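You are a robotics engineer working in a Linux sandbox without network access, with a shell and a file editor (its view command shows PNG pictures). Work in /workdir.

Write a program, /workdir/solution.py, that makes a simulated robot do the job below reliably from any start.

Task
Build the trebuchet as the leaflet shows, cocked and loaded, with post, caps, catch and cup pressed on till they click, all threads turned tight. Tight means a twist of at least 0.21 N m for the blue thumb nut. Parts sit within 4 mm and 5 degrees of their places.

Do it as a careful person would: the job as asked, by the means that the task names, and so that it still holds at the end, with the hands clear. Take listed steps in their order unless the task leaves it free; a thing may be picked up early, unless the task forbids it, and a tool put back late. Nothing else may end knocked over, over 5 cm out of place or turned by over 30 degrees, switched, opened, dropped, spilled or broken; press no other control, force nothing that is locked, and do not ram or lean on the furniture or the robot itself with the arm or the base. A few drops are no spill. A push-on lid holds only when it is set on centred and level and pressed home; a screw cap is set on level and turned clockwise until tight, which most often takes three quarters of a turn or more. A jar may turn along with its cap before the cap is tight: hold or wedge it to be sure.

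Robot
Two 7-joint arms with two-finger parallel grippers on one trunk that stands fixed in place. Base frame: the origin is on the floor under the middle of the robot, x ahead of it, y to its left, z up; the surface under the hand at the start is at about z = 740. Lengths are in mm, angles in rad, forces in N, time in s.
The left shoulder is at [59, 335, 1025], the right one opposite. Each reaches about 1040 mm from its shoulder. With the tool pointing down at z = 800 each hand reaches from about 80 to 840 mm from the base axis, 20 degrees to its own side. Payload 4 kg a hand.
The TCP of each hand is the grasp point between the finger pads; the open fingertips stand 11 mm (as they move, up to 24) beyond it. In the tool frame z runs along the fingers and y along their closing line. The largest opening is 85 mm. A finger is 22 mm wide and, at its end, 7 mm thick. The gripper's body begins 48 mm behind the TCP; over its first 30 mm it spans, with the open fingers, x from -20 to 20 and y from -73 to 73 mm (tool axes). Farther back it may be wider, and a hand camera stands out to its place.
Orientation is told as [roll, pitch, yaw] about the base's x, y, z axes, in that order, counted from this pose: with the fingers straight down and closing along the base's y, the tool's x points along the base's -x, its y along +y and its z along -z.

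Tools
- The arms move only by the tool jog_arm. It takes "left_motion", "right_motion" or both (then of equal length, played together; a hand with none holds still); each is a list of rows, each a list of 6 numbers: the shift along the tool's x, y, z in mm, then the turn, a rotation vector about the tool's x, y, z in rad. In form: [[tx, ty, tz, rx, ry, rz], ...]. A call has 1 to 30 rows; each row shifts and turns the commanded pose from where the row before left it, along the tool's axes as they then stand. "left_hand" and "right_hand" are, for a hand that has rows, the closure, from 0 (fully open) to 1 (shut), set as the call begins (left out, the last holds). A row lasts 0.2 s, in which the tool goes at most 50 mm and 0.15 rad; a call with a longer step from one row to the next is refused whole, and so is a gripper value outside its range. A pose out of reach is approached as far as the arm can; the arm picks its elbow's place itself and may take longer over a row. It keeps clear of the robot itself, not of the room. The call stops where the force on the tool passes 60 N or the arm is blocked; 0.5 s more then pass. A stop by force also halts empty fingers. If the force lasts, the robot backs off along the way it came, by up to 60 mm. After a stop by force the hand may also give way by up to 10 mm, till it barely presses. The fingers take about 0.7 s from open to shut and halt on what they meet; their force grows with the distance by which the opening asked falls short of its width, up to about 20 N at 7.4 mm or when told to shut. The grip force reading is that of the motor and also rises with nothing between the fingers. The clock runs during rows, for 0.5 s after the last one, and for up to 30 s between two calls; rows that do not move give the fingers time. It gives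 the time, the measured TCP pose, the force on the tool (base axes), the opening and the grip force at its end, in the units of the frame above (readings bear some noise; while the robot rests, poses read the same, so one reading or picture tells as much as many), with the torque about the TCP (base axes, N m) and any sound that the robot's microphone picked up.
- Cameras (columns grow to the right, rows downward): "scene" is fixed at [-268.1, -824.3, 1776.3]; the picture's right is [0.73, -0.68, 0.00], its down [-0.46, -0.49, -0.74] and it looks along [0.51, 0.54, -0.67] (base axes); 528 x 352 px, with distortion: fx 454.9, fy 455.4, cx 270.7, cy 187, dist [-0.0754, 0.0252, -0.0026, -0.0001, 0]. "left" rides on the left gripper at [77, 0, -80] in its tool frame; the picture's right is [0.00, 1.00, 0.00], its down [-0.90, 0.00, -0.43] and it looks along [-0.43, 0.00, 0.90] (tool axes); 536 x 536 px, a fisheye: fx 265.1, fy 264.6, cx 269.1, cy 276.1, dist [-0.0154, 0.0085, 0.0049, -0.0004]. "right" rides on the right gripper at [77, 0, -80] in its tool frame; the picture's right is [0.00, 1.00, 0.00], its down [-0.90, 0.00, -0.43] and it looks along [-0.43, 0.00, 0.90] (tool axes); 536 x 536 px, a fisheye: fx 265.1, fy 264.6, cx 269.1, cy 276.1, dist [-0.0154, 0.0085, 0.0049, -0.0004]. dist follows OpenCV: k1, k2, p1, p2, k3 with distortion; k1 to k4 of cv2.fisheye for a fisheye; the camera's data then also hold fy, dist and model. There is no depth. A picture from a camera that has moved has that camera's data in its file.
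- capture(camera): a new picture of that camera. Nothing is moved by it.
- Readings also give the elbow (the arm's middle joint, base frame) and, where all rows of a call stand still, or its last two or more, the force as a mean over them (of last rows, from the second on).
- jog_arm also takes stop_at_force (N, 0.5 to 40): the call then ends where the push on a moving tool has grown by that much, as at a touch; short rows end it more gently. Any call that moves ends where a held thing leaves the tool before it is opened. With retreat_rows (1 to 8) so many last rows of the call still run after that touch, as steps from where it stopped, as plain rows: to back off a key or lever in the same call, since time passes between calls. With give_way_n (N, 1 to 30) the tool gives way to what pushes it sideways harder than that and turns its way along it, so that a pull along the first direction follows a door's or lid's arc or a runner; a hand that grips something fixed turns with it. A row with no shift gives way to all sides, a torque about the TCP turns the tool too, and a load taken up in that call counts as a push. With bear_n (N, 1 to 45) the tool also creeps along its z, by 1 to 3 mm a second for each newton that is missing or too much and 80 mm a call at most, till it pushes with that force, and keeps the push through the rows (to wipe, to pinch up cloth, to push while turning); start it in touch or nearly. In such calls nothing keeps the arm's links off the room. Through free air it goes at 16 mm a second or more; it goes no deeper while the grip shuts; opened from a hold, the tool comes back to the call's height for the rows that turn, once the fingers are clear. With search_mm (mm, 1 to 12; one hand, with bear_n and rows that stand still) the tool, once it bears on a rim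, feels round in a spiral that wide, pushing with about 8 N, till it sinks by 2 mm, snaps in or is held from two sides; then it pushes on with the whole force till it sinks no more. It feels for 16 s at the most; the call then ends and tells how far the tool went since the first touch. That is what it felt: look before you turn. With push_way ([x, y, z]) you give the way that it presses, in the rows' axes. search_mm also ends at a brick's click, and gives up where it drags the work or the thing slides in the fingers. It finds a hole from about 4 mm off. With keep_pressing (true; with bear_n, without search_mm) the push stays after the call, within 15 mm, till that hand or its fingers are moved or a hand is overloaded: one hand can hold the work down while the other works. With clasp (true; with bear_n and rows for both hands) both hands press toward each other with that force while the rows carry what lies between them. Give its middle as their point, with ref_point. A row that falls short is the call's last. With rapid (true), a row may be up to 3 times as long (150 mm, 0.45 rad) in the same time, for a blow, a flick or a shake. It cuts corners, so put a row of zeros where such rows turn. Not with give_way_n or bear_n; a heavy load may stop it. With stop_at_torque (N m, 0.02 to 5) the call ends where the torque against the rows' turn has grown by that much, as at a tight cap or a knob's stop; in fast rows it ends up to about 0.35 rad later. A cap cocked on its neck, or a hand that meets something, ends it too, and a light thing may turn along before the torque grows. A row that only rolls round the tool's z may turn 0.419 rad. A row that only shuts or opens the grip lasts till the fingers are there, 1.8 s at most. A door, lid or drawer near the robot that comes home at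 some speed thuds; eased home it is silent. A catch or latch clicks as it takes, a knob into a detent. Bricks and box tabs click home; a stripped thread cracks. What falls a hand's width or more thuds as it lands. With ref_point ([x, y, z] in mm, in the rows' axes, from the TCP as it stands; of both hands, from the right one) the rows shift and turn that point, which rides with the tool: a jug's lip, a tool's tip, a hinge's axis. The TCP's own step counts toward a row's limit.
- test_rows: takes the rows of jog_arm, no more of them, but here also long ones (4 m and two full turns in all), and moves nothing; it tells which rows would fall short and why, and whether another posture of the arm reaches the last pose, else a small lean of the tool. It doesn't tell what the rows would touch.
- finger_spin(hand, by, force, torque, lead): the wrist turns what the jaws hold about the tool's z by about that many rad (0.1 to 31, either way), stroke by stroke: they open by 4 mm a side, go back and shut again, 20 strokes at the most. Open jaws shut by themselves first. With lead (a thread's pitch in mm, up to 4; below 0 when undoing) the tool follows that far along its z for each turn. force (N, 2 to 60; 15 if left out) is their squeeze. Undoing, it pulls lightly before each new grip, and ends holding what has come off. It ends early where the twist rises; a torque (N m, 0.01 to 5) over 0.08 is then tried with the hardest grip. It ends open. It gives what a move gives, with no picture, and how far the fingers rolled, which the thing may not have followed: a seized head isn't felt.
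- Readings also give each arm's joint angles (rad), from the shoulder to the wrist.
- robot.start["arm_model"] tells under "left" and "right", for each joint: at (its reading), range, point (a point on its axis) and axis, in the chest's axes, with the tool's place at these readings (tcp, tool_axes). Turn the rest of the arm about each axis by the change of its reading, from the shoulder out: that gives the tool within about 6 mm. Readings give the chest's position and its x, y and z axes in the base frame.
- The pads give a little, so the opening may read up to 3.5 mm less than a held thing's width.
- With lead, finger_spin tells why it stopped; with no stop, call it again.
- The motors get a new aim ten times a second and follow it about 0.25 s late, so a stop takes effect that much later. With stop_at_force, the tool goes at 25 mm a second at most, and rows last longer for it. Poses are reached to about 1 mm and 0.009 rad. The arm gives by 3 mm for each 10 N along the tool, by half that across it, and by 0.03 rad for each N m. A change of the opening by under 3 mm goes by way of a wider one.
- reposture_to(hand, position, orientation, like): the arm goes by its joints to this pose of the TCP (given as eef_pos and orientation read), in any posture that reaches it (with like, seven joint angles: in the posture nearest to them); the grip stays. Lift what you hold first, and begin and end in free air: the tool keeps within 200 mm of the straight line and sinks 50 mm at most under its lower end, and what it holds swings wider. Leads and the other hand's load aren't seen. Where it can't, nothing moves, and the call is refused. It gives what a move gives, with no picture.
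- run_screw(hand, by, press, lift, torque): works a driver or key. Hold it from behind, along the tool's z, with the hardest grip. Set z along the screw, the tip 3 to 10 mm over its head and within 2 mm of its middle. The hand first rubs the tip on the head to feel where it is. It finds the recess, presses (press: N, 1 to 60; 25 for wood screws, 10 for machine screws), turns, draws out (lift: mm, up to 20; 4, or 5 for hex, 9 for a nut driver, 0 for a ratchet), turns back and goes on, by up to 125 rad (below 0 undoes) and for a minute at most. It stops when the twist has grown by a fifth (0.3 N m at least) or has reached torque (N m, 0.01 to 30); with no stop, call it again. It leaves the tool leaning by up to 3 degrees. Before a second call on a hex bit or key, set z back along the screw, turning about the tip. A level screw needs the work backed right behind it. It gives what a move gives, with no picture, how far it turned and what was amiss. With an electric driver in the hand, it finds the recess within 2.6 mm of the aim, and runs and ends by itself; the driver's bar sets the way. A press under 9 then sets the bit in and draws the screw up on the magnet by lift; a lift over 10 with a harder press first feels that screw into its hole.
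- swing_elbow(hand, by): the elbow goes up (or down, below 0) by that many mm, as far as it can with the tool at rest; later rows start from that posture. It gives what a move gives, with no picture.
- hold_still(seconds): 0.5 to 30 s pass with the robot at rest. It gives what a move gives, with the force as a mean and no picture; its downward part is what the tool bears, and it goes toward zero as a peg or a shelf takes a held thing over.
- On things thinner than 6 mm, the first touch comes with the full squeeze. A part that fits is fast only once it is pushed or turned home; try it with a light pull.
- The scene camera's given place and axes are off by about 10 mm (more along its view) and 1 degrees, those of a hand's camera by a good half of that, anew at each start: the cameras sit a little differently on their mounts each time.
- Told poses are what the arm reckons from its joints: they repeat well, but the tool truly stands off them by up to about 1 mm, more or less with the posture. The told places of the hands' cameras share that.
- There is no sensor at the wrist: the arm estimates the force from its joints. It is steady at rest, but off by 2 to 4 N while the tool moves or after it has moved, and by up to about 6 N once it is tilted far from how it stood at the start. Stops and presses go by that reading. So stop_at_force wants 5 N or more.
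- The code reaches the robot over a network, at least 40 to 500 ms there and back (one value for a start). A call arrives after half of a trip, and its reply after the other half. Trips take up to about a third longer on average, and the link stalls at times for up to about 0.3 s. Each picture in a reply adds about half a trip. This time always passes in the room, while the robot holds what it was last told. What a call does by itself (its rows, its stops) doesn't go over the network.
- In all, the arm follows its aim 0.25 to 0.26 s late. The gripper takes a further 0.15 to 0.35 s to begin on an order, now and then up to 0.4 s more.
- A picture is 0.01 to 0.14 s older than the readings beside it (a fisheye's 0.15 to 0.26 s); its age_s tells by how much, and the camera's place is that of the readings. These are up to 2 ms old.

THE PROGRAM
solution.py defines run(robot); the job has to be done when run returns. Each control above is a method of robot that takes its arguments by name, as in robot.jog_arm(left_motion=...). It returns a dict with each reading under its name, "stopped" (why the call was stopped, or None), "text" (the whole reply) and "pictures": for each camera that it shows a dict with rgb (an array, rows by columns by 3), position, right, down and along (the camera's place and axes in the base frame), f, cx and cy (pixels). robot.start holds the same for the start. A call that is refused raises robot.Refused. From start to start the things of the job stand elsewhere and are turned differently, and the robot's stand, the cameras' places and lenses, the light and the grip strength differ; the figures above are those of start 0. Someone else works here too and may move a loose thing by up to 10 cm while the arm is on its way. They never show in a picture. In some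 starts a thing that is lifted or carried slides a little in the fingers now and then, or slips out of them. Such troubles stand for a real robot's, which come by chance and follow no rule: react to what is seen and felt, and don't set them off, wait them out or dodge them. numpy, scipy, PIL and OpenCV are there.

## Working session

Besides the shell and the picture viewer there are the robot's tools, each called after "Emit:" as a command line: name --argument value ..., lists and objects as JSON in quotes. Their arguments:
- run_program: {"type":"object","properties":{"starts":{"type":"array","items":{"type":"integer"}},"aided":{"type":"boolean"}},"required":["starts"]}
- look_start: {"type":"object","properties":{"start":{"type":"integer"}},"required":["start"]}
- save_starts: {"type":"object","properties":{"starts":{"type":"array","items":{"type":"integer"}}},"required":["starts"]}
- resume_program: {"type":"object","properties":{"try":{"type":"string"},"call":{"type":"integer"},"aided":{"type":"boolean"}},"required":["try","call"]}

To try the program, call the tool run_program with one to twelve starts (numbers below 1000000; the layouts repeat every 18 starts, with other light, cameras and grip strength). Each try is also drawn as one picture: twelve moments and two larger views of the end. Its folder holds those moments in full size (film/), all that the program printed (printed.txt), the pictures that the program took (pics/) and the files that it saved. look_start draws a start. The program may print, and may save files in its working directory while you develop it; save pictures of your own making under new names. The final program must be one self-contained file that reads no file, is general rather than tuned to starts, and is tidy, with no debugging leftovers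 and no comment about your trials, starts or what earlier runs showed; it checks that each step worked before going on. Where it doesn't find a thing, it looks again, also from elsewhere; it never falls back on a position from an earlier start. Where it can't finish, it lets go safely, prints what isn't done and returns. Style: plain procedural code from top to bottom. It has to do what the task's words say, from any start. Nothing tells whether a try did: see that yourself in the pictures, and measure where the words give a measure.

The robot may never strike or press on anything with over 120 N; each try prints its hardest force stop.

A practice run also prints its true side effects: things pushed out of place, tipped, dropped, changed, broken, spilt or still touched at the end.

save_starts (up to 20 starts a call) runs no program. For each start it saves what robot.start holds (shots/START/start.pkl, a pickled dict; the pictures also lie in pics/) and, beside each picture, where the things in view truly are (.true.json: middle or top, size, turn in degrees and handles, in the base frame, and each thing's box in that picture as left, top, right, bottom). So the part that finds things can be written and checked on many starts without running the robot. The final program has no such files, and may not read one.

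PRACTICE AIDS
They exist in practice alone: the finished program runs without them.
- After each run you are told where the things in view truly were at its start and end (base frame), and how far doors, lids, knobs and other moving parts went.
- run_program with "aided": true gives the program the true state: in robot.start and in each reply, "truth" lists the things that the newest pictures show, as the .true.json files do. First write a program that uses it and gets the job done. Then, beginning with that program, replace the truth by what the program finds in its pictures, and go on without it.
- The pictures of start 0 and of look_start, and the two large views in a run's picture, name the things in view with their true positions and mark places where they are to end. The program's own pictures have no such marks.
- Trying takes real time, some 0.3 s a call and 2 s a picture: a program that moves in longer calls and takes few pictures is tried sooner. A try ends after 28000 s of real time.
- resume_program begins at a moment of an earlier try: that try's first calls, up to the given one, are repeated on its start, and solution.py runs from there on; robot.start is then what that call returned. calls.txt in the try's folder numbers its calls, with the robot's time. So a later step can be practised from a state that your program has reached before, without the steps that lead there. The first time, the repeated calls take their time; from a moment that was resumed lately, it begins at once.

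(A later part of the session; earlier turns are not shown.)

```bash
cd /workdir; cat dev/p3_vision.py dev/p4_find.py
```

```text
# ---------------------------------------------------------------- the hand
TABLE = 740.0
DOWN = np.diag([-1.0, 1.0, -1.0])
MOUNT = frame(ry(-np.radians(25.5)) @ rz(np.pi / 2), (77, 0, -80))


def tip_reach(opening):
    """How far the fingertips stand beyond the TCP."""
    return np.sqrt(57.5 ** 2 - (opening / 2 - 5.7) ** 2) - 33


def finger_solids(opening, grow=0.0):
    w, tip, solids = opening / 2, tip_reach(opening), []
    for s in (-1, 1):
        for half, y0, y1, z0, z1 in ((11, w, w + 7.5, tip - 37.5, tip), (8, w + 7, w + 14, tip - 40, tip - 6),
                                     (17, w + 1, w + 32, tip - 52, tip - 37), (17, 6 + w / 2, w + 42, -62, tip - 50),
                                     (17, 6, 67 + w / 4.7, -92, -58)):
            solids.append(box((-half - grow, s * (y0 - grow), z0), (half + grow, s * (y1 + grow), z1 + grow)))
    return solids + [slab(20 + grow, 43, -104, -48 + grow)]


# ---------------------------------------------------------------- pictures
def pixels(view, pts):
    """Where the fisheye picture shows points of the base frame."""
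    p = (pts - view['cam'][:3, 3]) @ view['cam'][:3, :3]
    r = np.hypot(p[..., 0], p[..., 1]) + 1e-9
    t = np.minimum(np.arctan2(r, p[..., 2]), 1.5)
    k, t2 = view['dist'], t * t
    s = t * (1 + t2 * (k[0] + t2 * (k[1] + t2 * (k[2] + t2 * k[3])))) / r
    return np.stack([view['f'] * s * p[..., 0] + view['cx'], view['fy'] * s * p[..., 1] + view['cy']], -1)


def rays(view, uv):
    """The directions, in the base frame, in which these places of the picture lie."""
    q = (uv - (view['cx'], view['cy'])) / (view['f'], view['fy'])
    t = np.linspace(0, 1.6, 200)
    t = np.interp(length(q), t * np.polyval(np.r_[view['dist'][3::-1], 1], t * t), t)[..., None]
    return np.concatenate([unit(q) * np.sin(t), np.cos(t)], -1) @ view['cam'][:3, :3].T


def in_picture(view, uv):
    return (np.abs(uv - 267.5).max(-1) < 262) & (length(uv - (view['cx'], view['cy'])) < 295)


def sample(image, uv, how=cv2.INTER_LINEAR):
    flat = uv.reshape(-1, 2).astype(np.float32)
    pad = np.zeros((512 - len(flat) % 512, 2), np.float32)
    got = cv2.remap(image, np.vstack([flat, pad]).reshape(-1, 512, 2), None, how)
    return got.reshape(-1, *image.shape[2:])[:len(flat)].reshape(uv.shape[:-1] + image.shape[2:])


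def hidden(pts, eye, solids, slack=0.3):
    """Which of the points a solid hides from the eye."""
    out = np.zeros(len(pts), bool)
    for S, half, is_round in solids:
        p, e = (pts - S[:3, 3]) @ S[:3, :3], (eye - S[:3, 3]) @ S[:3, :3]
        d, half = e - p + 1e-9, half - slack
        a, b = (-half - p) / d, (half - p) / d
        t0, t1 = np.maximum(np.minimum(a, b).max(1), 0), np.minimum(np.maximum(a, b).min(1), 1)
        hit = t0 < t1
        if is_round:
            t = np.clip(-(p[:, :2] * d[:, :2]).sum(1) / (d[:, :2] ** 2).sum(1), t0, t1)
            hit &= length(p[:, :2] + t[:, None] * d[:, :2]) < half[0]
        out |= hit
    return out


def in_the_way(solids, eye, point, radius):
    """Those solids that may hide something within the radius of the point."""
    way, far = unit(point - eye), length(point - eye)
    near = []
    for solid in solids:
        to = solid[0][:3, 3] - eye
        if length(to - way * np.clip(to @ way, 0, far)) < radius + length(solid[1]):
            near.append(solid)
    return near


def make_view(picture, tool, opening, mount):
    soft = cv2.GaussianBlur(picture['rgb'].astype(np.float32), (0, 0), 0.7)
    view = {key: picture[key] for key in ('f', 'fy', 'cx', 'cy', 'dist')}
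    view.update(tool=tool, cam=tool @ mount, soft=soft)
    view['fingers'] = placed(finger_solids(opening, 1.0), tool)
    view['gx'], view['gy'] = (cv2.Sobel(soft, cv2.CV_32F, dx, 1 - dx, ksize=1, scale=0.5) for dx in (1, 0))
    view['grain'] = max(0.5, float(np.median(length(view['gx'][100:350, 100:430]))))
    return view


# ---------------------------------------------------------------- fitting shapes to edges
def outline(form, eye):
    """Edge points of a shape and their directions, with rods and balls as the eye (in the shape's axes) sees them."""
    pts, tan = [form['pts']], [form['tan']]
    for a, b, r in form['rods']:
        a, b = np.array(a, float), np.array(b, float)
        if length(b - a) == 0:
            far, to = length(eye - a), unit(eye - a)
            u, w = unit(np.cross(to, [0.3, 0.5, 0.1])), np.arange(90)[:, None] * 2 * np.pi / 90
            out = np.cos(w) * u + np.sin(w) * np.cross(to, u)
            pts.append(a + to * r * r / far + out * r * np.sqrt(max(0, 1 - (r / far) ** 2)))
            tan.append(np.cross(to, out))
            continue
        axis, n = unit(b - a), max(2, int(length(b - a) / 1.5))
        to = (eye - a) - axis * ((eye - a) @ axis)
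        c = r / (length(to) + 1e-9)
        for side in (-1, 1) if c < 0.9 else ():
            out = unit(to) * c + side * np.sqrt(1 - c * c) * np.cross(axis, unit(to))
            pts.append(a + r * out + np.outer((np.arange(n) + 0.5) / n, b - a))
            tan.append(np.tile(axis, (n, 1)))
    return np.vstack(pts), np.vstack(tan)


def find_edges(view, uv, normal, reach):
    """For each point, how far along its normal the picture's edge lies, and how plain that edge is (0 to 1)."""
    s = np.arange(-np.ceil(reach * 2) - 1, np.ceil(reach * 2) + 2) * 0.5
    line = uv[:, None] + s[None, :, None] * normal[:, None]
    lines = line + np.array([-1, 0, 1])[:, None, None, None] * normal[:, None, ::-1] * (1, -1)
    gx, gy = (sample(view[key], lines, cv2.INTER_CUBIC).mean(0) for key in ('gx', 'gy'))
    g = gx * normal[:, None, :1] + gy * normal[:, None, 1:]
    g = np.maximum(g @ view['change'], 0) if 'change' in view else length(g)
    a, b, c = g[:, :-2], g[:, 1:-1], g[:, 2:]
    score = np.where((b >= a) & (b > c), b * np.exp(-(s[1:-1] / reach) ** 2), 0)
    rows, i = np.arange(len(uv)), score.argmax(1)
    a, b, c = a[rows, i], b[rows, i], c[rows, i]
    off = s[1 + i] + np.clip(0.25 * (a - c) / (a - 2 * b + c - 1e-9), -0.5, 0.5)
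    return off, np.clip((b / view['grain'] - 1.5) / 3, 0, 1) * (score[rows, i] > 0)


def measure(view, form, T, others, reach):
    """The visible edge points of a shape at T, the pixels they move by per mm, their misfit and its weight."""
    eye = view['cam'][:3, 3]
    pts, tan = outline(form, apply(inv(T), eye))
    pts, tan = apply(T, pts), tan @ T[:3, :3].T
    uv = pixels(view, pts)
    along = pixels(view, pts + 0.5 * tan) - uv
    ok = in_picture(view, uv) & (length(along) > 0.08)
    ok[ok] = ~hidden(pts[ok], eye, placed(form['solids'], T) + others)
    pts, uv, normal = pts[ok], uv[ok], unit(along[ok][:, ::-1] * (1, -1))
    slope = ((pixels(view, pts + 0.1 * np.eye(3)[:, None]) - uv) * normal).sum(2).T * 10
    return (pts, slope) + find_edges(view, uv, normal, reach)


def sharpness(view, form, T, others, way):
    """How well those edges of a shape at T lie on the picture's that would show a shift along the way."""
    others = in_the_way(others + view['fingers'], view['cam'][:3, 3], apply(T, form['middle']), form['radius'])
    _, slope, misfit, weight = measure(view, form, T, others, 2.5)
    telling = (slope @ way) ** 2
    return (telling * weight * np.exp(-(misfit / 1.5) ** 2)).sum() / (telling.sum() + 1e-9)


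def solve(J, misfit, weight, stiffness, drift, reach):
    """Robust least squares for the step that takes up the misfits, held by a prior from which it has drifted so far."""
    step = np.zeros(J.shape[1])
    for scale in (reach,) + (max(0.35, reach / 4),) * 4:
        w = weight / (1 + ((misfit - J @ step) / scale) ** 2) / max(0.5, reach / 3) ** 2
        step = np.linalg.solve(J.T @ (J * w[:, None]) + stiffness, J.T @ (w * misfit) - stiffness @ drift)
    return step


def fit(views, form, T, sigma, others, reaches=(6, 4, 2.5, 1.5, 1.5), axes=None):
    """The pose near T at which the shape's edges lie on the pictures' edges, and the share of them that do.

    sigma says how far it may well be off: three shifts and three turns, along and about the given axes."""
    axes = frame(p=apply(T, form['middle'])) if axes is None else axes
    R, body = axes[:3, :3], inv(axes) @ T
    stiffness, drift = np.diag(1 / np.array(sigma, float) ** 2), np.zeros(6)
    blockers = [in_the_way(others + v['fingers'], v['cam'][:3, 3], apply(T, form['middle']), form['radius'] + 10)
                for v in views]
    for reach in reaches:
        got = [measure(v, form, T, b, reach) for v, b in zip(views, blockers)]
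        pts, slope, misfit, weight = (np.concatenate(column) for column in zip(*got))
        if len(pts) < 12:
            return T, 0.0
        J = np.c_[slope @ R, np.cross(pts - apply(axes, drift[:3]), slope) @ R]
        step = solve(J, misfit, weight, stiffness, drift, reach)
        drift = drift + step
        T = axes @ frame(turn(drift[3:]), drift[:3]) @ body
    return T, float(np.mean(weight * (np.abs(misfit - J @ step) < 0.75)))


def calibrate(views, base):
    """From one camera's pictures of the base: the edges' support, how the camera truly sits, and where the base is.

    The first rounds go by the plate's rim alone, where wood turns to blue."""
    rim = shape([loop(oblong(169.7, 64.7), 15.3)], SHAPES['base']['solids'][:1], gap=4.0)
    sigma = np.array([20, 20, 0.01, 1e-5, 1e-5, 0.1] + [8] * 3 + [0.012] * 3)
    drift, start, mount = np.zeros(12), base, MOUNT
    for reach in (24, 16, 10, 6, 5, 4, 3, 2, 1.5, 1.5):
        rows = []
        for view in views:
            R, view = view['tool'][:3, :3], dict(view, cam=view['tool'] @ mount)
            if reach > 5:
                view['change'] = np.array([0.7, 0, -0.7])
            pts, slope, misfit, weight = measure(view, rim if reach > 5 else SHAPES['base'], base, view['fingers'], reach)
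            rows.append((np.c_[slope, np.cross(pts - base[:3, 3], slope), -slope @ R,
                               -np.cross(pts - view['cam'][:3, 3], slope) @ R], misfit, weight))
        J, misfit, weight = (np.concatenate(column) for column in zip(*rows))
        step = solve(J, misfit, weight, np.diag(1 / sigma ** 2), drift, reach)
        drift = drift + step
        base, mount = nudge(start, drift[:6]), nudge(MOUNT, drift[6:])
    return float(np.mean(weight * (np.abs(misfit - J @ step) < 0.75))), mount, base


# ---------------------------------------------------------------- finding things
# Samples of each colour as log(red / green), log(blue / green) and log(brightness), all relative to the table's.
COLOURS = dict(
    table=[(0, 0, 0.2), (0, 0.02, -0.25)],
    grey=[(0.16, -0.13, -0.25), (0.18, -0.15, 0.2), (0.19, -0.17, 0.65)],
    dark=[(-0.02, 0.05, -0.95), (0.13, -0.1, -0.9), (0.15, -0.12, -1.5)],
    sage=[(0.07, -0.17, -0.6), (0.11, -0.22, -0.2), (0.13, -0.21, 0.25)],
    cream=[(0.25, -0.32, -0.05), (0.22, -0.28, 0.5)],
    wood=[(0.36, -0.47, 0.3), (0.42, -0.52, -0.3), (0.5, -0.6, 0.1)],
    teal=[(-0.55, -0.23, -0.6), (-0.55, -0.23, 0), (-0.22, -0.2, 0.2)],
    purple=[(0.42, 0, 0.3), (0.55, 0.1, -0.5), (0.8, 0.25, -0.3)],
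    red=[(0.7, -0.18, 0.1), (1.2, -0.27, -0.4)],
    orange=[(0.75, -0.65, 0.2), (0.83, -1.0, -0.2)],
    yellow=[(0.3, -0.75, 0.4), (0.35, -1.2, 0)],
    blue=[(0.06, 0.12, 0.35), (-0.1, 0.2, 0.3), (-0.22, 0.32, -0.2), (-0.25, 0.4, -0.7)],
)
NAMES = list(COLOURS)


def tones(rgb, table):
    log = np.log((rgb + 6) / (table + 6)).astype(np.float32)
    return np.stack([log[..., 0] - log[..., 1], log[..., 2] - log[..., 1], log.mean(-1)], -1)


def classify(tone):
    """The number of the nearest colour."""
    scale = np.array([1, 1, 0.22], np.float32)
    samples = np.array([s for name in NAMES for s in COLOURS[name]], np.float32) * scale
    number = np.array([i for i, name in enumerate(NAMES) for _ in COLOURS[name]], np.uint8)
    return number[((samples ** 2).sum(1) - 2 * (tone * scale) @ samples.T).argmin(-1)]


def table_colour(views):
    """The table's colour in one camera's pictures: the bluest part of the work area and what is like it."""
    pts = grid(np.arange(300, 850, 10.0), np.arange(-500, 500, 10.0), [TABLE]).reshape(-1, 3)
    rgb = np.vstack([sample(v['soft'], uv[in_picture(v, uv)]) for v in views for uv in [pixels(v, pts)]])
    tone = tones(rgb, np.zeros(3))
    blueness = tone[:, 1] - 0.3 * np.abs(tone[:, 0] + tone[:, 1])
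    table = np.median(rgb[blueness > np.percentile(blueness, 85)], 0)
    for _ in range(2):
        table = np.median(rgb[classify(tones(rgb, table)) == 0], 0)
    return table


def labels(view):
    """The picture as colour numbers counted from 1, with 0 where the hand or the lens's rim hides the scene."""
    if 'labels' not in view:
        uv = grid(np.arange(134) * 4 + 1.5, np.arange(134) * 4 + 1.5)[..., ::-1].reshape(-1, 2)
        eye = view['cam'][:3, 3]
        blind = ~in_picture(view, uv) | hidden(eye + 400 * rays(view, uv), eye, view['fingers'], -2)
        clear = np.kron(~blind.reshape(134, 134), np.ones((4, 4), np.uint8))
        some, table = view['soft'][2::4, 2::4][clear[2::4, 2::4] > 0], view['table']
        blue = some[classify(tones(some, table)) == 0]
        if len(blue) > 600:
            table = np.median(blue, 0)
        view['labels'] = (classify(tones(view['soft'], table)) + 1) * clear
    return view['labels']


# For each kind: its colours, and the turns that take it from upright to the other ways in which it can lie.
ON_SIDE, ON_END = rx(np.pi / 2), ry(np.pi / 2)
LOOKS = dict(
    base=('wood', []), rack=('wood cream', []), rest=('wood cream', []), leaflet=('cream grey', []),
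    ring=('dark grey', []), ball=('orange', []),
    arm=('teal', [FLIP]), tower=('cream', [ON_SIDE]), post=('sage', [ON_END, ON_SIDE]), tie=('teal', [ON_END, ON_SIDE]),
    catch=('red', [ON_END, ON_SIDE, ry(2.13), rx(2.04)]), cap=('purple', [ON_END, ON_SIDE, FLIP]),
    block=('grey dark', [ON_SIDE]), disc=('grey cream', [ON_SIDE]),
    nut=('blue', [ON_SIDE, FLIP]), cup=('yellow', [ON_SIDE, FLIP]))
# Turns that change a thing so little that only its edges tell.
TWINS = dict(post=frame(rz(np.pi / 2)), nut=frame(FLIP, (0, 0, 14.3)))
PROPS = [(np.eye(3), z) for z in (12, 22)] + [(R(a), 0) for R in (rx, ry) for a in (-0.7, -0.3, 0.3, 0.7)]
LAYERS = np.array([3, 7, 12, 17, 23, 30, 38, 47, 60, 80, 100, 120, 140, 153])
CELL = 3.0
FLAT, LEANING = (5, 5, 0.02, 2e-4, 2e-4, 0.15), (3, 3, 0.3, 0.04, 0.04, 0.05)
FREE, SEATED = (5, 5, 2, 0.06, 0.06, 0.15), (1.5, 1.5, 0.05, 0.003, 0.003, 0.03)


def middle(thing):
    return apply(thing['T'], SHAPES[thing['kind']]['middle'])


def solids_of(things):
    return [solid for t in things for solid in placed(SHAPES[t['kind']]['solids'], t['T'])]


def others_than(job, thing):
    return [t for t in job['things'] if t is not thing and t['T'] is not None]


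def ground(things, xy):
    """The height of what a loose thing would lie on at these places: the table, or the plate of the base or rack."""
    z = np.full(xy.shape[:-1], TABLE)
    for t in things:
        if t['kind'] in ('base', 'rack'):
            S, half, _ = solids_of([t])[0]
            z[np.all(np.abs((xy - S[:2, 3]) @ S[:2, :2]) < half[:2], -1)] = S[2, 3] + half[2]
    return z


def lowest(kind, T):
    return apply(T, SHAPES[kind]['skin'])[:, 2].min()


def lying(kind, R):
    """The pose of a thing so turned, with its lowest point at height 0 and its middle over the origin."""
    return frame(R, np.r_[-(R @ SHAPES[kind]['middle'])[:2], -lowest(kind, frame(R)) if kind != 'base' else 0])


def turn_between(kind, A, B):
    """The least angle between two poses of a thing, given its symmetries."""
    trace = np.einsum('ij,sji->s', A[:3, :3].T @ B[:3, :3], ALIKE[kind][:, :3, :3]).max()
    return np.arccos(np.clip((trace - 1) / 2, -1, 1))


def coloured(label, kind):
    return np.isin(label, [NAMES.index(name) + 1 for name in LOOKS[kind][0].split()])


def evidence(view, kind, things):
    """Two pictures: where the view shows the kind's colours, and where known things leave it clear at all."""
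    seen = (labels(view) > 0).astype(np.uint8)
    for t in things:
        for solid in solids_of([t])[t['kind'] in ('base', 'rack'):]:
            pts = solid_points([solid], max(8, solid[1].max() / 4))
            ahead = (pts - view['cam'][:3, 3]) @ view['cam'][:3, 2] > 20
            if ahead.any():
                cv2.fillConvexPoly(seen, cv2.convexHull(pixels(view, pts[ahead]).round().astype(np.int32)), 0)
    return np.dstack([coloured(labels(view), kind) * seen, seen]).astype(np.float32)


def share(views, proofs, pts, prior=0.2):
    """The share of the views, the nearer counting more, that show the wanted colour at each point."""
    total = np.zeros(pts.shape[:-1] + (2,)) + (0.05 * prior, 0.05)
    for view, proof in zip(views, proofs):
        total += sample(proof, pixels(view, pts)) * (9e4 / ((pts - view['cam'][:3, 3]) ** 2).sum(-1))[..., None]
    return total[..., 0] / total[..., 1]


def template(kind, T):
    """Points of the search layers in a thing at T and just round it, as (x, y, layer), and the weight of each."""
    form, rng = SHAPES[kind], np.random.default_rng(0)
    skin = apply(T, form['skin'])
    gap = max(1.5, form['radius'] / 45)
    layers = np.flatnonzero((LAYERS < min(skin[:, 2].max(), form['top'])) & (LAYERS > skin[:, 2].min()))
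    cells = grid(*[np.arange(skin[:, i].min() - 12, skin[:, i].max() + 12, gap) for i in (0, 1)], layers).reshape(-1, 3)
    depth = depth_in(np.c_[cells[:, :2], LAYERS[cells[:, 2].astype(int)]], placed(form['solids'], T))
    inside = rng.permutation(cells[depth > 1.2])[:90]
    around = rng.permutation(cells[(depth < -3) & (depth > -7 - gap)])[:70]
    return np.vstack([inside, around]), np.r_[np.ones(len(inside)) / len(inside), -0.6 * np.ones(len(around)) / len(around)]


def guesses(kind, views, proofs, things, rests, centre, reach):
    """Poses round the centre at which the kind's colours fill its shape and end there, the likeliest first."""
    radius = SHAPES[kind]['radius']
    cell = CELL if radius < 100 else 1.5 * CELL
    rim = int((radius + 20) / cell)
    half = (np.array(reach) / cell).astype(int)
    xy = centre[:2] + cell * grid(*[np.arange(-n - rim, n + rim + 1) for n in half])
    floor, shares, found = ground(things, xy), {}, []
    for rest in rests:
        cells, weights = template(kind, rest)
        for k in set(cells[:, 2].astype(int)) - set(shares):
            shares[k] = share(views, proofs, np.dstack([xy, floor + LAYERS[k]])).astype(np.float32)
        tried = []
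        for yaw in np.linspace(0, 2 * np.pi, 24 * int(np.ceil(radius / 40)), endpoint=False):
            T = frame(rz(yaw)) @ rest
            if any(turn_between(kind, T, U) < 0.01 for U in tried):
                continue
            tried.append(T)
            score = np.zeros(2 * half + 1, np.float32)
            for (i, j), k, w in zip((cells[:, :2] @ rz(yaw)[:2, :2].T / cell + rim).round().astype(int), cells[:, 2], weights):
                score += np.float32(w) * shares[int(k)][i:i + score.shape[0], j:j + score.shape[1]]
            for _ in range(4):
                i, j = np.unravel_index(score.argmax(), score.shape)
                found.append((score[i, j], shift(*xy[i + rim, j + rim], floor[i + rim, j + rim]) @ T))
                score[max(0, i - 6):i + 7, max(0, j - 6):j + 7] = -1
    found.sort(key=lambda f: -f[0])
    kept, centre = [], SHAPES[kind]['middle']
    for score, T in found:
        if score > max(0.12, 0.45 * found[0][0]) and len(kept) < 10 and not any(
                length(apply(T, centre) - apply(U, centre)) < 0.4 * radius and turn_between(kind, T, U) < 0.6 for U in kept):
            kept.append(T)
    return kept


def best_views(views, kind, T, blockers, count):
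    """The views that show the most of a thing at T, the largest."""
    pts = apply(T, SHAPES[kind]['core'][:30])

    def worth(view):
        eye = view['cam'][:3, 3]
        near = in_the_way(blockers + view['fingers'], eye, pts.mean(0), SHAPES[kind]['radius'])
        return np.mean(in_picture(view, pixels(view, pts)) & ~hidden(pts, eye, near)) / length(pts.mean(0) - eye)

    ranked = sorted([(worth(view), i) for i, view in enumerate(views)], reverse=True)
    return [views[i] for w, i in ranked[:count] if w > 0.4 * ranked[0][0]]


def likeness(views, kind, T, blockers, support):
    """The edges' support times the share of the thing that has its colours.

    Plain edges make up for glare. A thing that would be nearly all hidden counts for little."""
    pts, right, seen = apply(T, SHAPES[kind]['core']), 0, 1
    for view in views:
        eye, label = view['cam'][:3, 3], sample(labels(view), pixels(view, pts), cv2.INTER_NEAREST)
        label = label[(label > 0) & ~hidden(pts, eye, in_the_way(blockers, eye, pts.mean(0), SHAPES[kind]['radius']))]
        right, seen = right + coloured(label, kind).sum(), seen + len(label)
    return support * np.clip(2 * support - 0.9, right / (seen + 2), 1) * min(1, 4 * seen / len(pts))


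def merit(found):
    return found[1]


def judge(job, thing, views, seeds, sigma):
    """Fits a thing from each of the seeds. Gives the best pose, or None, and how well that fits (0 to 1).

    It can't be where another of its kind is, behind the leaflet or sunk into the table."""
    kind, blockers = thing['kind'], solids_of(others_than(job, thing))
    form, taken = SHAPES[kind], solids_of([t for t in others_than(job, thing) if t['kind'] == kind])
    taken += [box((0, -210, -120), (330, 210, 0), t['T'] @ SLOPE) for t in others_than(job, thing) if t['kind'] == 'leaflet']
    floor = min([TABLE] + [lowest(kind, T) for T in seeds])

    def attempt(T):
        use = best_views(views, kind, T, blockers, 5)
        if not use:
            return None, 0.0
        T, support = fit(use, form, T, sigma, blockers)
        if np.mean(depth_in(apply(T, form['core']), taken) > 0) > 0.15:
            return None, 0.0
        return T, likeness(use, kind, T, blockers, support) * np.clip(1.2 - (floor - lowest(kind, T)) / 5, 0, 1)

    ranked = sorted([attempt(T) for T in seeds] + [(None, 0.0)], key=merit, reverse=True)
    best, wide = ranked[0], np.abs(form['skin'][:, :2]).max()
    for T, quality in ranked[:2]:
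        for _ in range(2 * (0.1 < quality < 0.55 and quality > 0.6 * best[1])):
            axes = frame(p=apply(T, form['middle']))
            near = [axes @ frame(rz(s * 6 / wide)) @ inv(axes) @ T for s in (-1, 1) if len(ALIKE[kind]) < 20]
            near += [T @ shift(s * by) for s in (-1, 1) for by in (5, 13, 21) if by < max(6, wide / 4)]
            U, better = max(map(attempt, near), key=merit)
            if better < quality + 0.02:
                break
            T, quality = U, better
        best = max(best, (T, quality), key=merit)
    return best


def find(job, thing, views, centre, reach, tumbled=False, props=((np.eye(3), 0),)):
    """Seeks a thing by its colours within reach of the centre, as judge does from seeds.

    The props are slants and heights by which something under it may have raised it."""
    kind, things = thing['kind'], others_than(job, thing)
    rests = [shift(z=z) @ lying(kind, slant @ R) for R in [np.eye(3)] + LOOKS[kind][1] * tumbled for slant, z in props]
    if kind == 'arm':
        rests = [shift(z=12.5) @ lying(kind, np.eye(3))] + rests * tumbled
    seeds = guesses(kind, views, [evidence(view, kind, things) for view in views], things, rests, centre, reach)
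    if kind == 'leaflet':
        seeds = [T for T in seeds if T[0, 0] > 0.7]
    if tumbled and kind in TWINS:
        seeds += [T @ TWINS[kind] for T in seeds]
    level, quality = judge(job, thing, views, seeds, FLAT)
    if len(views) > 1 and (tumbled or kind == 'arm'):
        T, better = judge(job, thing, views, seeds, FREE)
        if better > quality + 0.06:
            return T, better
    return level, quality


def plainness(view, T, blockers):
    """How plain the view shows those walls of a cap at T that should be closed, plus the support of its edges."""
    eye, rolls = view['cam'][:3, 3], [T @ shift(z=7.4) @ frame(rx(k * np.pi / 2)) for k in range(4)]
    facing = max(rolls, key=lambda C: C[:3, 2] @ (eye - C[:3, 3]))
    face = apply(facing, grid(np.arange(-14.5, 15), np.arange(-5, 5.5), [7.3])[:, :, 0])
    tone = np.log(sample(view['soft'], pixels(view, face)) + 10)
    busy = np.clip(np.hypot(*map(length, np.gradient(tone, axis=(0, 1)))) / 0.09 - 0.55, 0, 1).ravel()
    seen = ~hidden(face.reshape(-1, 3), eye, blockers + view['fingers'])
    x, _, z = apply(inv(T), face.reshape(-1, 3)).T
    wall = (z > 1) & ((np.abs(x) > 8) | (z > 12))
    return 0.5 * fit([view], SHAPES['cap'], T, FLAT, blockers)[1] - np.mean(np.where(wall, busy, 0.25) * seen)


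def roll_of_cap(views, T, blockers):
    """A cap has the same outline on each of its four long faces. Gives the pose in which its closed walls look plain."""
    poses = [T @ shift(z=7.4) @ frame(rx(k * np.pi / 2)) @ shift(z=-7.4) for k in range(4)]
    return poses[np.argmax([sum(plainness(view, U, blockers) for view in views) + 0.03 * (U is poses[0]) for U in poses])]
```

```bash
cd /workdir; cat dev/p5_move.py dev/p6_plan.py
```

```text
# ---------------------------------------------------------------- reach and room
SIDE = dict(left=1, right=-1)
UP = np.array([0, 0, 1.0])
MARGINS = (0, 2, 4, 8, 12, 18)
CORNER = np.array([100.0, -900.0])
AT_EASE = [-0.4, 0.1, 0, 1.8, 0, 1.3, 2.8]


def posture(hand, T):
    """For tool poses: the wrist's distance from the shoulder, its bearing, how far it bends and how far it is wound."""
    z, s = T[..., :3, 2], SIDE[hand]
    arm = T[..., :3, 3] - 309.5 * z - (59, 335 * s, 1025)
    far, way = length(arm), unit(arm)
    along = ((421 ** 2 - 314 ** 2 + far ** 2) / (2 * far))[..., None]
    forearm = unit(arm - way * along - unit(UP - way * way[..., 2:]) * np.sqrt(np.maximum(421 ** 2 - along ** 2, 0)))
    hinge = np.cross(forearm, z) + 0.5 * unit(np.cross(UP, way))
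    winding = s * np.arctan2(-(hinge * T[..., :3, 0]).sum(-1), (hinge * T[..., :3, 1]).sum(-1))
    bend = np.arccos(np.clip((forearm * z).sum(-1), -1, 1))
    return far, np.arctan2(arm[..., 1], arm[..., 0]), bend, (winding + 0.4) % (2 * np.pi) - 0.4


def strain(hand, T):
    """A cost for tool poses near the arm's limits; infinite beyond them."""
    far, _, bend, winding = posture(hand, T)
    able = (far < 718) & (far > 243) & (bend < 1.92) & (winding > 0.05) & (winding < 5.4)
    return np.where(able, np.maximum(far - 690, 0) / 40 + np.maximum(np.abs(winding - 2.7) - 2.2, 0), np.inf)


def upright(p, yaw, lean=(0, 0, 0)):
    return frame(turn(lean) @ rz(yaw) @ DOWN, p)


def lean_and_yaw(hand, T):
    """A tool pose's lean as a rotation vector, and its yaw, counted on as the wrist winds."""
    lean = unit(np.cross(-UP, T[:3, 2])) * np.arccos(np.clip(-T[2, 2], -1, 1))
    level = turn(-lean) @ T[:3, :3] @ DOWN
    _, bearing, _, winding = posture(hand, T)
    near = bearing + SIDE[hand] * winding
    return lean, near + wrap(np.arctan2(level[1, 0], level[0, 0]) - near)


def nearer_hand(p):
    return 'left' if p[1] > 0 else 'right'


def in_reach(hand, p, yaw):
    """A tool pose at p that leans outward just enough to be reached."""
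    axis = unit(np.cross(np.array(p) - (59, 335 * SIDE[hand], 0), UP))
    for lean in np.arange(0, 0.8, 0.05):
        T = upright(p, yaw, lean * axis)
        if posture(hand, T)[0] < 700:
            break
    return T


def hand_solids(opening):
    return finger_solids(opening) + [slab(12, 20, -121, -85, -44), slab(18, 14, -116, -85, 80),
                                     slab(23, 48, -172, -140, 57), drum(39, -180, -104), drum(50, -350, -180)]


@cache
def hand_cloud(closed, opened):
    """Points on the hand with its fingers between two openings. The last column tells the sparse ones."""
    pads = [s for w in (closed + 3, opened) for i, s in enumerate(finger_solids(w)[:10]) if i % 5 < 2]
    pads += [box((-11, s * (closed / 2 + 1.5), tip_reach(closed) - 1), (11, s * (opened / 2 + 7.5), tip_reach(closed)))
             for s in (-1, 1)]
    rest = [s for i, s in enumerate(hand_solids(opened)) if i >= 10 or i % 5 >= 2]
    fine, sparse = solid_points(pads, 5.0), solid_points(rest[:-1], 9.0)
    sparse = np.vstack([sparse[depth_in(sparse + (0, 0, 3), rest) < 0], solid_points(rest[-1:], 25.0)])
    return np.vstack([np.c_[fine, np.zeros(len(fine))], np.c_[sparse, np.ones(len(sparse))]])


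def terrain(job, without=None):
    """Maps of the height of all known things, in cells of 2 mm, widened by each of the margins in turn.

    What stands to the left and right of the work area is not known, so it counts as tall."""
    heights, sides = np.zeros((550, 900), np.float32), []
    for t in others_than(job, None):
        pts = apply(t['T'], SHAPES[t['kind']]['skin'])
        sides += [pts[:, 1].min(), pts[:, 1].max()]
        if t is not without:
            np.maximum.at(heights, cells_at(pts), (pts[:, 2] - TABLE).astype(np.float32))
    if len(sides) > 20:
        y = CORNER[1] + 2 * np.arange(900)
        heights[175:, (y < min(sides) - 125) | (y > max(sides) + 125)] = 200
    maps = [cv2.dilate(heights, cv2.getStructuringElement(cv2.MORPH_ELLIPSE, (r + 1, r + 1))) for r in MARGINS]
    return np.array([TABLE + 0.9 + m + 0.15 * r * (m > 0) for m, r in zip(maps, MARGINS)])


def cells_at(pts):
    i, j = ((pts[:, :2] - CORNER) / 2 + 0.5).astype(int).T
    return np.clip(i, 0, 549), np.clip(j, 0, 899)


def headroom(land, cloud, T):
    """For each margin, how far the cloud could sink from the tool pose T; below 0 it would collide."""
    pts = apply(T, cloud[:, :3])
    level = np.minimum(np.arange(len(MARGINS))[:, None] + cloud[:, 3].astype(int), len(MARGINS) - 1)
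    return (pts[:, 2] - 3 * cloud[:, 3] - land[(level,) + cells_at(pts)]).min(1)


# ---------------------------------------------------------------- moving
def command(job, name, **args):
    job['reply'] = getattr(job['robot'], name)(**args)
    job['heard'] += str(job['reply'].get('heard') or '')
    return job['reply']


def tool(job, hand):
    reply = job['reply']
    return frame(Rotation.from_euler('xyz', reply[hand + '_orientation']).as_matrix() @ DOWN, reply[hand + '_eef_pos'])


def opening(job, hand):
    return job['reply'][hand + '_opening']


def play(job, hand, poses, **options):
    """Sends the tool through these poses, one to a row. False if it was stopped."""
    for first in range(0, len(poses), 30):
        chunk = [job['aim'][hand]] + list(poses[first:first + 30])
        steps = [inv(A) @ B for A, B in zip(chunk[:-1], chunk[1:])]
        rows = [np.r_[S[:3, 3], rotvec(S[:3, :3])].tolist() for S in steps]
        stopped = command(job, 'jog_arm', **{hand + '_motion': rows}, **options)['stopped']
        job['aim'][hand] = tool(job, hand) if stopped or 'bear_n' in options else chunk[-1]
        if stopped:
            return False
    return True


def between(hand, A, B):
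    """The straight way from A to B as a function of the share gone, and its length and turn."""
    (lean0, yaw0), (lean1, yaw1) = lean_and_yaw(hand, A), lean_and_yaw(hand, B)

    def way(t):
        return upright(A[:3, 3] + t * (B[:3, 3] - A[:3, 3]), yaw0 + t * (yaw1 - yaw0), lean0 + t * (lean1 - lean0))

    return way, length(B[:3, 3] - A[:3, 3]), abs(yaw1 - yaw0) + length(lean1 - lean0)


def straight(hand, A, B, step):
    way, far, turned = between(hand, A, B)
    count = int(max(far / step, turned / 0.12)) + 1
    return [way((i + 1) / count) for i in range(count)]


def move(job, hand, T, step, **options):
    return play(job, hand, straight(hand, job['aim'][hand], T, step), **options)


def rise(job, hand, by, step=25.0):
    return move(job, hand, shift(z=by) @ job['aim'][hand], step)


def set_opening(job, hand, width):
    return play(job, hand, [job['aim'][hand]], **{hand + '_hand': float(np.clip(1 - width / 85.2, 0, 1))})


def travel(job, hand, T, above=0.0, part=None, width=None):
    """Takes the tool over all known things to T, or as near above T as it stays that far clear of them.

    A held part is carried low, so that it does not fall far. Empty fingers go to the width on the way."""
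    slack = inv(job['aim'][hand]) @ tool(job, hand)
    if length(slack[:3, 3]) > 2 or length(rotvec(slack[:3, :3])) > 0.015:
        job['aim'][hand] = tool(job, hand)
    A, now, land = job['aim'][hand], opening(job, hand), terrain(job, part)
    cloud = hand_cloud(*sorted([round(now), round(width or now)]))
    if part:
        skin = SHAPES[part['kind']]['skin']
        skin = apply(inv(part['grip']), skin[::len(skin) // 700 + 1])
        cloud = np.vstack([cloud, np.c_[skin, np.zeros(len(skin))]])
    T = shift(z=max(0, above - headroom(land, cloud, T)[2])) @ T
    way, far, turned = between(hand, A, T)
    t = np.linspace(0, 1, int(max(far / 6, turned / 0.05)) + 2)
    z = np.array([P[2, 3] - headroom(land, cloud, P)[-1] for P in map(way, t)]) + (26 if part else 35)
    z = np.maximum(z, np.interp(t, (0, 1), (A[2, 3], T[2, 3])) if not part else min(A[2, 3], T[2, 3]))
    z[0], z[-1] = max(z[0], A[2, 3]), max(z[-1], T[2, 3])
    z = np.minimum(np.maximum.accumulate(z), np.maximum.accumulate(z[::-1])[::-1])
    apart = np.abs(t[:, None] - t) * (length((T - A)[:2, 3]) + 100 * turned)
    z = (z - 1.5 * np.maximum(apart - 10, 0)).max(1)
    step = 24.0 if part else 42.0
    rows = np.r_[0, np.cumsum(np.maximum(np.hypot(length((T - A)[:2, 3]) * t[1], np.diff(z)) / step, turned * t[1] / 0.12))]
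    poses = [way(s) for s in np.interp(np.linspace(0, rows[-1], int(rows[-1]) + 2), rows, t)]
    for P, height in zip(poses, np.interp(np.linspace(0, rows[-1], len(poses)), rows, z)):
        P[2, 3] = height
    if poses[0][2, 3] > A[2, 3] + 1:
        poses = straight(hand, A, poses[0], step / 2) + poses
    if poses[-1][2, 3] > T[2, 3] + 1:
        poses += poses[-1:] + straight(hand, poses[-1], T, step / 2)
    if width is not None and abs(width - now) > 3:
        clear = next(i for i, P in enumerate(poses) if P[2, 3] >= z[0] - 1.01) + 1
        return (play(job, hand, poses[:clear] if clear > 1 else [])
                and play(job, hand, poses[clear - 1:], **{hand + '_hand': float(np.clip(1 - width / 85.2, 0, 1))}))
    return play(job, hand, poses)


def twisted(job, hand, slack):
    return np.any(np.abs(np.subtract(job['reply'][hand + '_joint angles'], AT_EASE)) > slack)


def park(job, hand):
    """Takes a hand up and aside. An arm that is twisted, and so would soon meet a joint's limit, is righted there."""
    place, yaw = [330, 450 * SIDE[hand], 1060], 0.7 * SIDE[hand]
    if length(tool(job, hand)[:3, 3] - place) > 20:
        travel(job, hand, upright(place, yaw), width=85)
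    if twisted(job, hand, (0.9, 0.45, 0.9, 1, 1, 1, 1.2)) and length(tool(job, hand)[:3, 3] - place) < 100:
        with suppress(job['robot'].Refused):
            command(job, 'reposture_to', hand=hand, position=place, orientation=[0, 0, yaw], like=AT_EASE)
        job['aim'][hand] = tool(job, hand)


def take_turn(job, hand):
    """Gets the other hand out of the way, and rights this one's arm if it has got twisted."""
    park(job, 'left' if hand == 'right' else 'right')
    if twisted(job, hand, (1.8, 1.4, 1.5, 2, 1.5, 2, 7)):
        park(job, hand)


def look(job, hand):
    """A picture from the hand's camera, once the arm is at rest."""
    command(job, 'hold_still', seconds=0.5)
    picture = job['robot'].capture(camera=hand)['pictures'][hand]
    return dict(make_view(picture, tool(job, hand), opening(job, hand), job['mount'][hand]), table=job['table'].get(hand))


# ---------------------------------------------------------------- choosing a grip
# For each kind, where the pads may take it: the closing direction, a point between the pads, and the width there.
X, Y, Z = np.eye(3)
PINCHES = dict(
    block=[(X, (0, 0, 15), 30), (Y, (0, 0, 15), 50)],
    tower=[(X, (0, 0, 139), 27.8), (Z, (0, 0, 14.5), 29)],
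    tie=[(Y, (x, 0, 4.6), 14) for x in (0, -24, 24)] + [(Z, (0, 0, 4.6), 9.2)],
    post=[(X, (0, 0, 127), 16), (Y, (0, 0, 143), 31), (Y, (0, 0, 100), 16), (X, (0, 0, 65), 16), (Y, (0, 0, 55), 16)],
    arm=[(Y, (-20, 0, 4.6), 16.2), (-Y, (-20, 0, 4.6), 16.2)],
    catch=[(X, (0, 0, 22), 5.6), (X, (0, 0, 7.4), 22.6), (Y, (0, 0, 7.4), 37.5)],
    cap=[(Y, (0, 0, 7.4), 14.5), (X, (0, 0, 7.4), 34.5), (Z, (0, 0, 7.4), 14.8)],
    disc=[(Y, (0, 0, 4.5), 39.5)],
    nut=[(Y, (0, 0, 7), 29.5)],
    cup=[(Y, (0, 0, 20), 48.6)],
    ball=[(Y, (0, 0, 26), 51.5)])
CROWDING = (np.inf, 15, 1.6, 0.6, 0.2, 0.05, 0)
TO_TAKE, TO_LEAVE = 12, 8
BACK = shift(z=-60)
# Far from the shoulder the fingers may come in a little askew; the part then rolls into line as they shut.
ASKEW = np.array([0, -0.09, 0.09, -0.18, 0.18])
ROLLS = np.array([shift(z=15) @ frame(rx(a)) @ shift(z=-15) for a in ASKEW])


@cache
def grips(kind):
    """Tool poses in a thing's axes that hold it, their widths, and a cost that grows as the pads touch less of it."""
    found, seen = [], []
    for y, point, width in PINCHES[kind]:
        for angle in np.arange(24) * np.pi / 12:
            z = turn(y * angle) @ (X if y[2] else -Z)
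            axes = frame(np.c_[np.cross(y, z), y, z], point)
            if any(np.abs(ALIKE[kind] @ axes - other).max((1, 2)).min() < 0.2 for other in seen):
                continue
            seen.append(axes)
            skin = apply(inv(axes), SHAPES[kind]['skin'])
            face = skin[np.abs(skin[:, 1] - width / 2) < 1.2]
            for across in (0, -6, 6):
                for past in (14, 11, 8, 5.5, 4, 2.7, 1.3, 0, -1.5, -3):
                    touch = past - face[(np.abs(face[:, 0] - across) < 11) & (np.abs(face[:, 2] - past + 19) < 18.5), 2]
                    if len(touch) > 12 and (past > 5 or kind != 'ball'):
                        cost = 0.03 * (abs(across) + abs(point[0])) - 1.2 * np.log(len(touch)) - 0.05 * past + 5 / touch.mean()
                        T = axes @ shift(across, 0, past - tip_reach(width))
                        end_on = kind == 'post' and length((T @ MOUNT)[:2, 3]) < 40
                        found.append((T, width, cost + 1.5 * end_on))
    poses, widths, costs = map(np.array, zip(*found))
    return poses, widths, costs - costs.min()


@cache
def hand_fits(kind, number):
    poses, widths, _ = grips(kind)
    skin = apply(inv(poses[number]), SHAPES[kind]['skin'][::3])
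    return depth_in(skin[skin[:, 2] < 30], hand_solids(widths[number] + 1)).max(initial=-1) < 0


def awkwardness(job, hand, poses):
    """A cost for tool poses that lean, strain the arm, or are like one that went wrong before."""
    lean, costs = np.arccos(np.clip(-poses[..., 2, 2], -1, 1)), np.full(poses.shape[:-2], np.inf)
    tips = poses[..., 2, 3] - 11 * np.abs(poses[..., 2, 0]) + 11 * poses[..., 2, 2]
    able = (lean < 0.87) & (tips > TABLE) & (poses[..., 1, 3] * SIDE[hand] > -260)
    poses = poses[able]
    failures = sum(np.abs((poses - T)[:, :3] * (80, 80, 80, 1)).max((1, 2)) < 30 for T in job['failed'][hand])
    strains = strain(hand, np.array([poses, shift(z=70) @ poses, poses @ BACK]))
    costs[able] = strains.max(0) + 2 * lean[able] ** 2 + 1.5 * failures ** 2
    return costs


def roomiest(land, cloud, poses, costs, limit):
    """The cost and number of the cheapest tool pose, counting how near the hand comes to other things."""
    best = (limit, None)
    for i in np.argsort(costs):
        if costs[i] >= best[0]:
            break
        clear = np.sum(headroom(land, cloud, poses[i]) >= 0)
        if poses[i][2, 2] > -0.99 and clear > 1:
            clear = min(clear, np.sum(headroom(land, cloud, poses[i] @ shift(z=-30)) >= 0))
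        if costs[i] + CROWDING[clear] < best[0]:
            best = (costs[i] + CROWDING[clear], i)
    return best


def transfer(job, land, part, start, aims, limit):
    """The cheapest way, under the limit, for one hand to take a thing at the start and leave it at one of the aims.

    An aim is a pose and the cost of going on from there; the first is the final one. A small part that has tumbled can
    be held only by a corner of the pads, so it had better be stood upright before it is fitted."""
    kind = part['kind']
    poses, widths, costs = grips(kind)
    costs = costs * (1 + part['slips'])
    starts, goals = start @ ALIKE[kind], np.vstack([T @ ALIKE[kind] for T, _ in aims])
    tolls, best = np.repeat([toll for _, toll in aims], len(starts)), dict(cost=limit, hand=None)
    tolls[:len(starts)] = 9 * (tilt(kind, start) > 0.7 and SHAPES[kind]['radius'] < 60)
    rolls = ROLLS[:1] if len(starts) > 20 else ROLLS
    takes = ((starts @ poses[:, None])[:, :, None] @ rolls).reshape(len(poses), -1, 4, 4)
    for hand in SIDE:
        take_costs = awkwardness(job, hand, takes) + np.tile(14 * np.abs(ASKEW[:len(rolls)]), len(starts))
        least = costs + take_costs.min(1)
        able = least < best['cost']
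        leave_costs = np.full((len(poses), len(goals)), np.inf)
        leave_costs[able] = awkwardness(job, hand, goals @ poses[able, None]) + tolls
        least += leave_costs.min(1)
        for k in np.argsort(least):
            if least[k] >= best['cost']:
                break
            w, spare = widths[k], best['cost'] - costs[k]
            take, i = roomiest(land, hand_cloud(w, w + TO_TAKE), takes[k], take_costs[k], spare - leave_costs[k].min())
            if i is None or not hand_fits(kind, k):
                continue
            leave, j = roomiest(land, hand_cloud(w, w + TO_LEAVE), goals @ poses[k], leave_costs[k], spare - take)
            if j is not None:
                best = dict(cost=costs[k] + take + leave, hand=hand, width=w, grip=poses[k], goal=goals[j],
                            final=j < len(starts), start=starts[i // len(rolls)], reach=poses[k] @ rolls[i % len(rolls)])
    return best


def free_spots(job, land, part, goal):
    """A few clear places on the table among the parts, handy for both hands."""
    spots = grid(np.arange(300, 700, 12.0), np.arange(-400, 400, 12.0), [TABLE]).reshape(-1, 3)
    spots = spots[[cv2.pointPolygonTest(job['hull'], (x, y), False) > 0 for x, y, _ in spots]]
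    room = 2 * cv2.distanceTransform((land[0] < TABLE + 2).astype(np.uint8), cv2.DIST_L2, 3)[cells_at(spots)]
    tall = 2 * cv2.distanceTransform((land[0] < TABLE + 70).astype(np.uint8), cv2.DIST_L2, 3)[cells_at(spots)]
    far = np.max([length(spots + 340 * UP - (59, 335 * s, 1025)) for s in SIDE.values()], 0)
    cost = (np.maximum(far - 660, 0) + 4 * np.maximum(SHAPES[part['kind']]['radius'] + 35 - room, 0)
            + np.maximum(110 - tall, 0) + 0.1 * length(spots - (part['T'] + goal)[:3, 3] / 2))
    chosen = []
    for _ in range(3):
        chosen.append(spots[cost.argmin()])
        cost[length(spots - chosen[-1]) < 70] = np.inf
    return chosen


def tilt(kind, T):
    return np.arccos(np.clip((T @ ALIKE[kind])[:, 2, 2].max(), -1, 1))


def plan_for(job, part, goal):
    """The next move for a part: straight to its goal, or first to a free spot where it can be taken better.

    A part that has tumbled may have to be set down there more than once, a quarter turn nearer to upright each time."""
    kind, land, aims = part['kind'], terrain(job, part), [(goal, 0)]
    best = transfer(job, land, part, part['T'], aims, 60)
    if best['cost'] < 3:
        return best
    skin, spots, toll = SHAPES[kind]['skin'][::7], free_spots(job, land, part, goal), 2.5 + 0.5 * part['detours']
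    for R in [np.eye(3)] + LOOKS[kind][1]:
        rest, stands = lying(kind, R), []
        if tilt(kind, rest) > tilt(kind, part['T']) + 0.3:
            continue
        for yaw in np.arange(8) * np.pi / 4:
            if all(turn_between(kind, frame(rz(yaw)) @ rest, T) > 0.1 for T in stands):
                stands.append(frame(rz(yaw)) @ rest)
        stands = [shift(*spot) @ T for spot in spots for T in stands]
        onward = [(T, transfer(job, land, part, T, aims, best['cost'] - toll)) for T in stands
                  if land[(3,) + cells_at(apply(T, skin))].max() < TABLE + 2]
        aims = aims + [(T, plan['cost'] + toll) for T, plan in onward if plan['hand']]
        best = min(best, transfer(job, land, part, part['T'], aims, best['cost']), key=lambda plan: plan['cost'])
    return best
```

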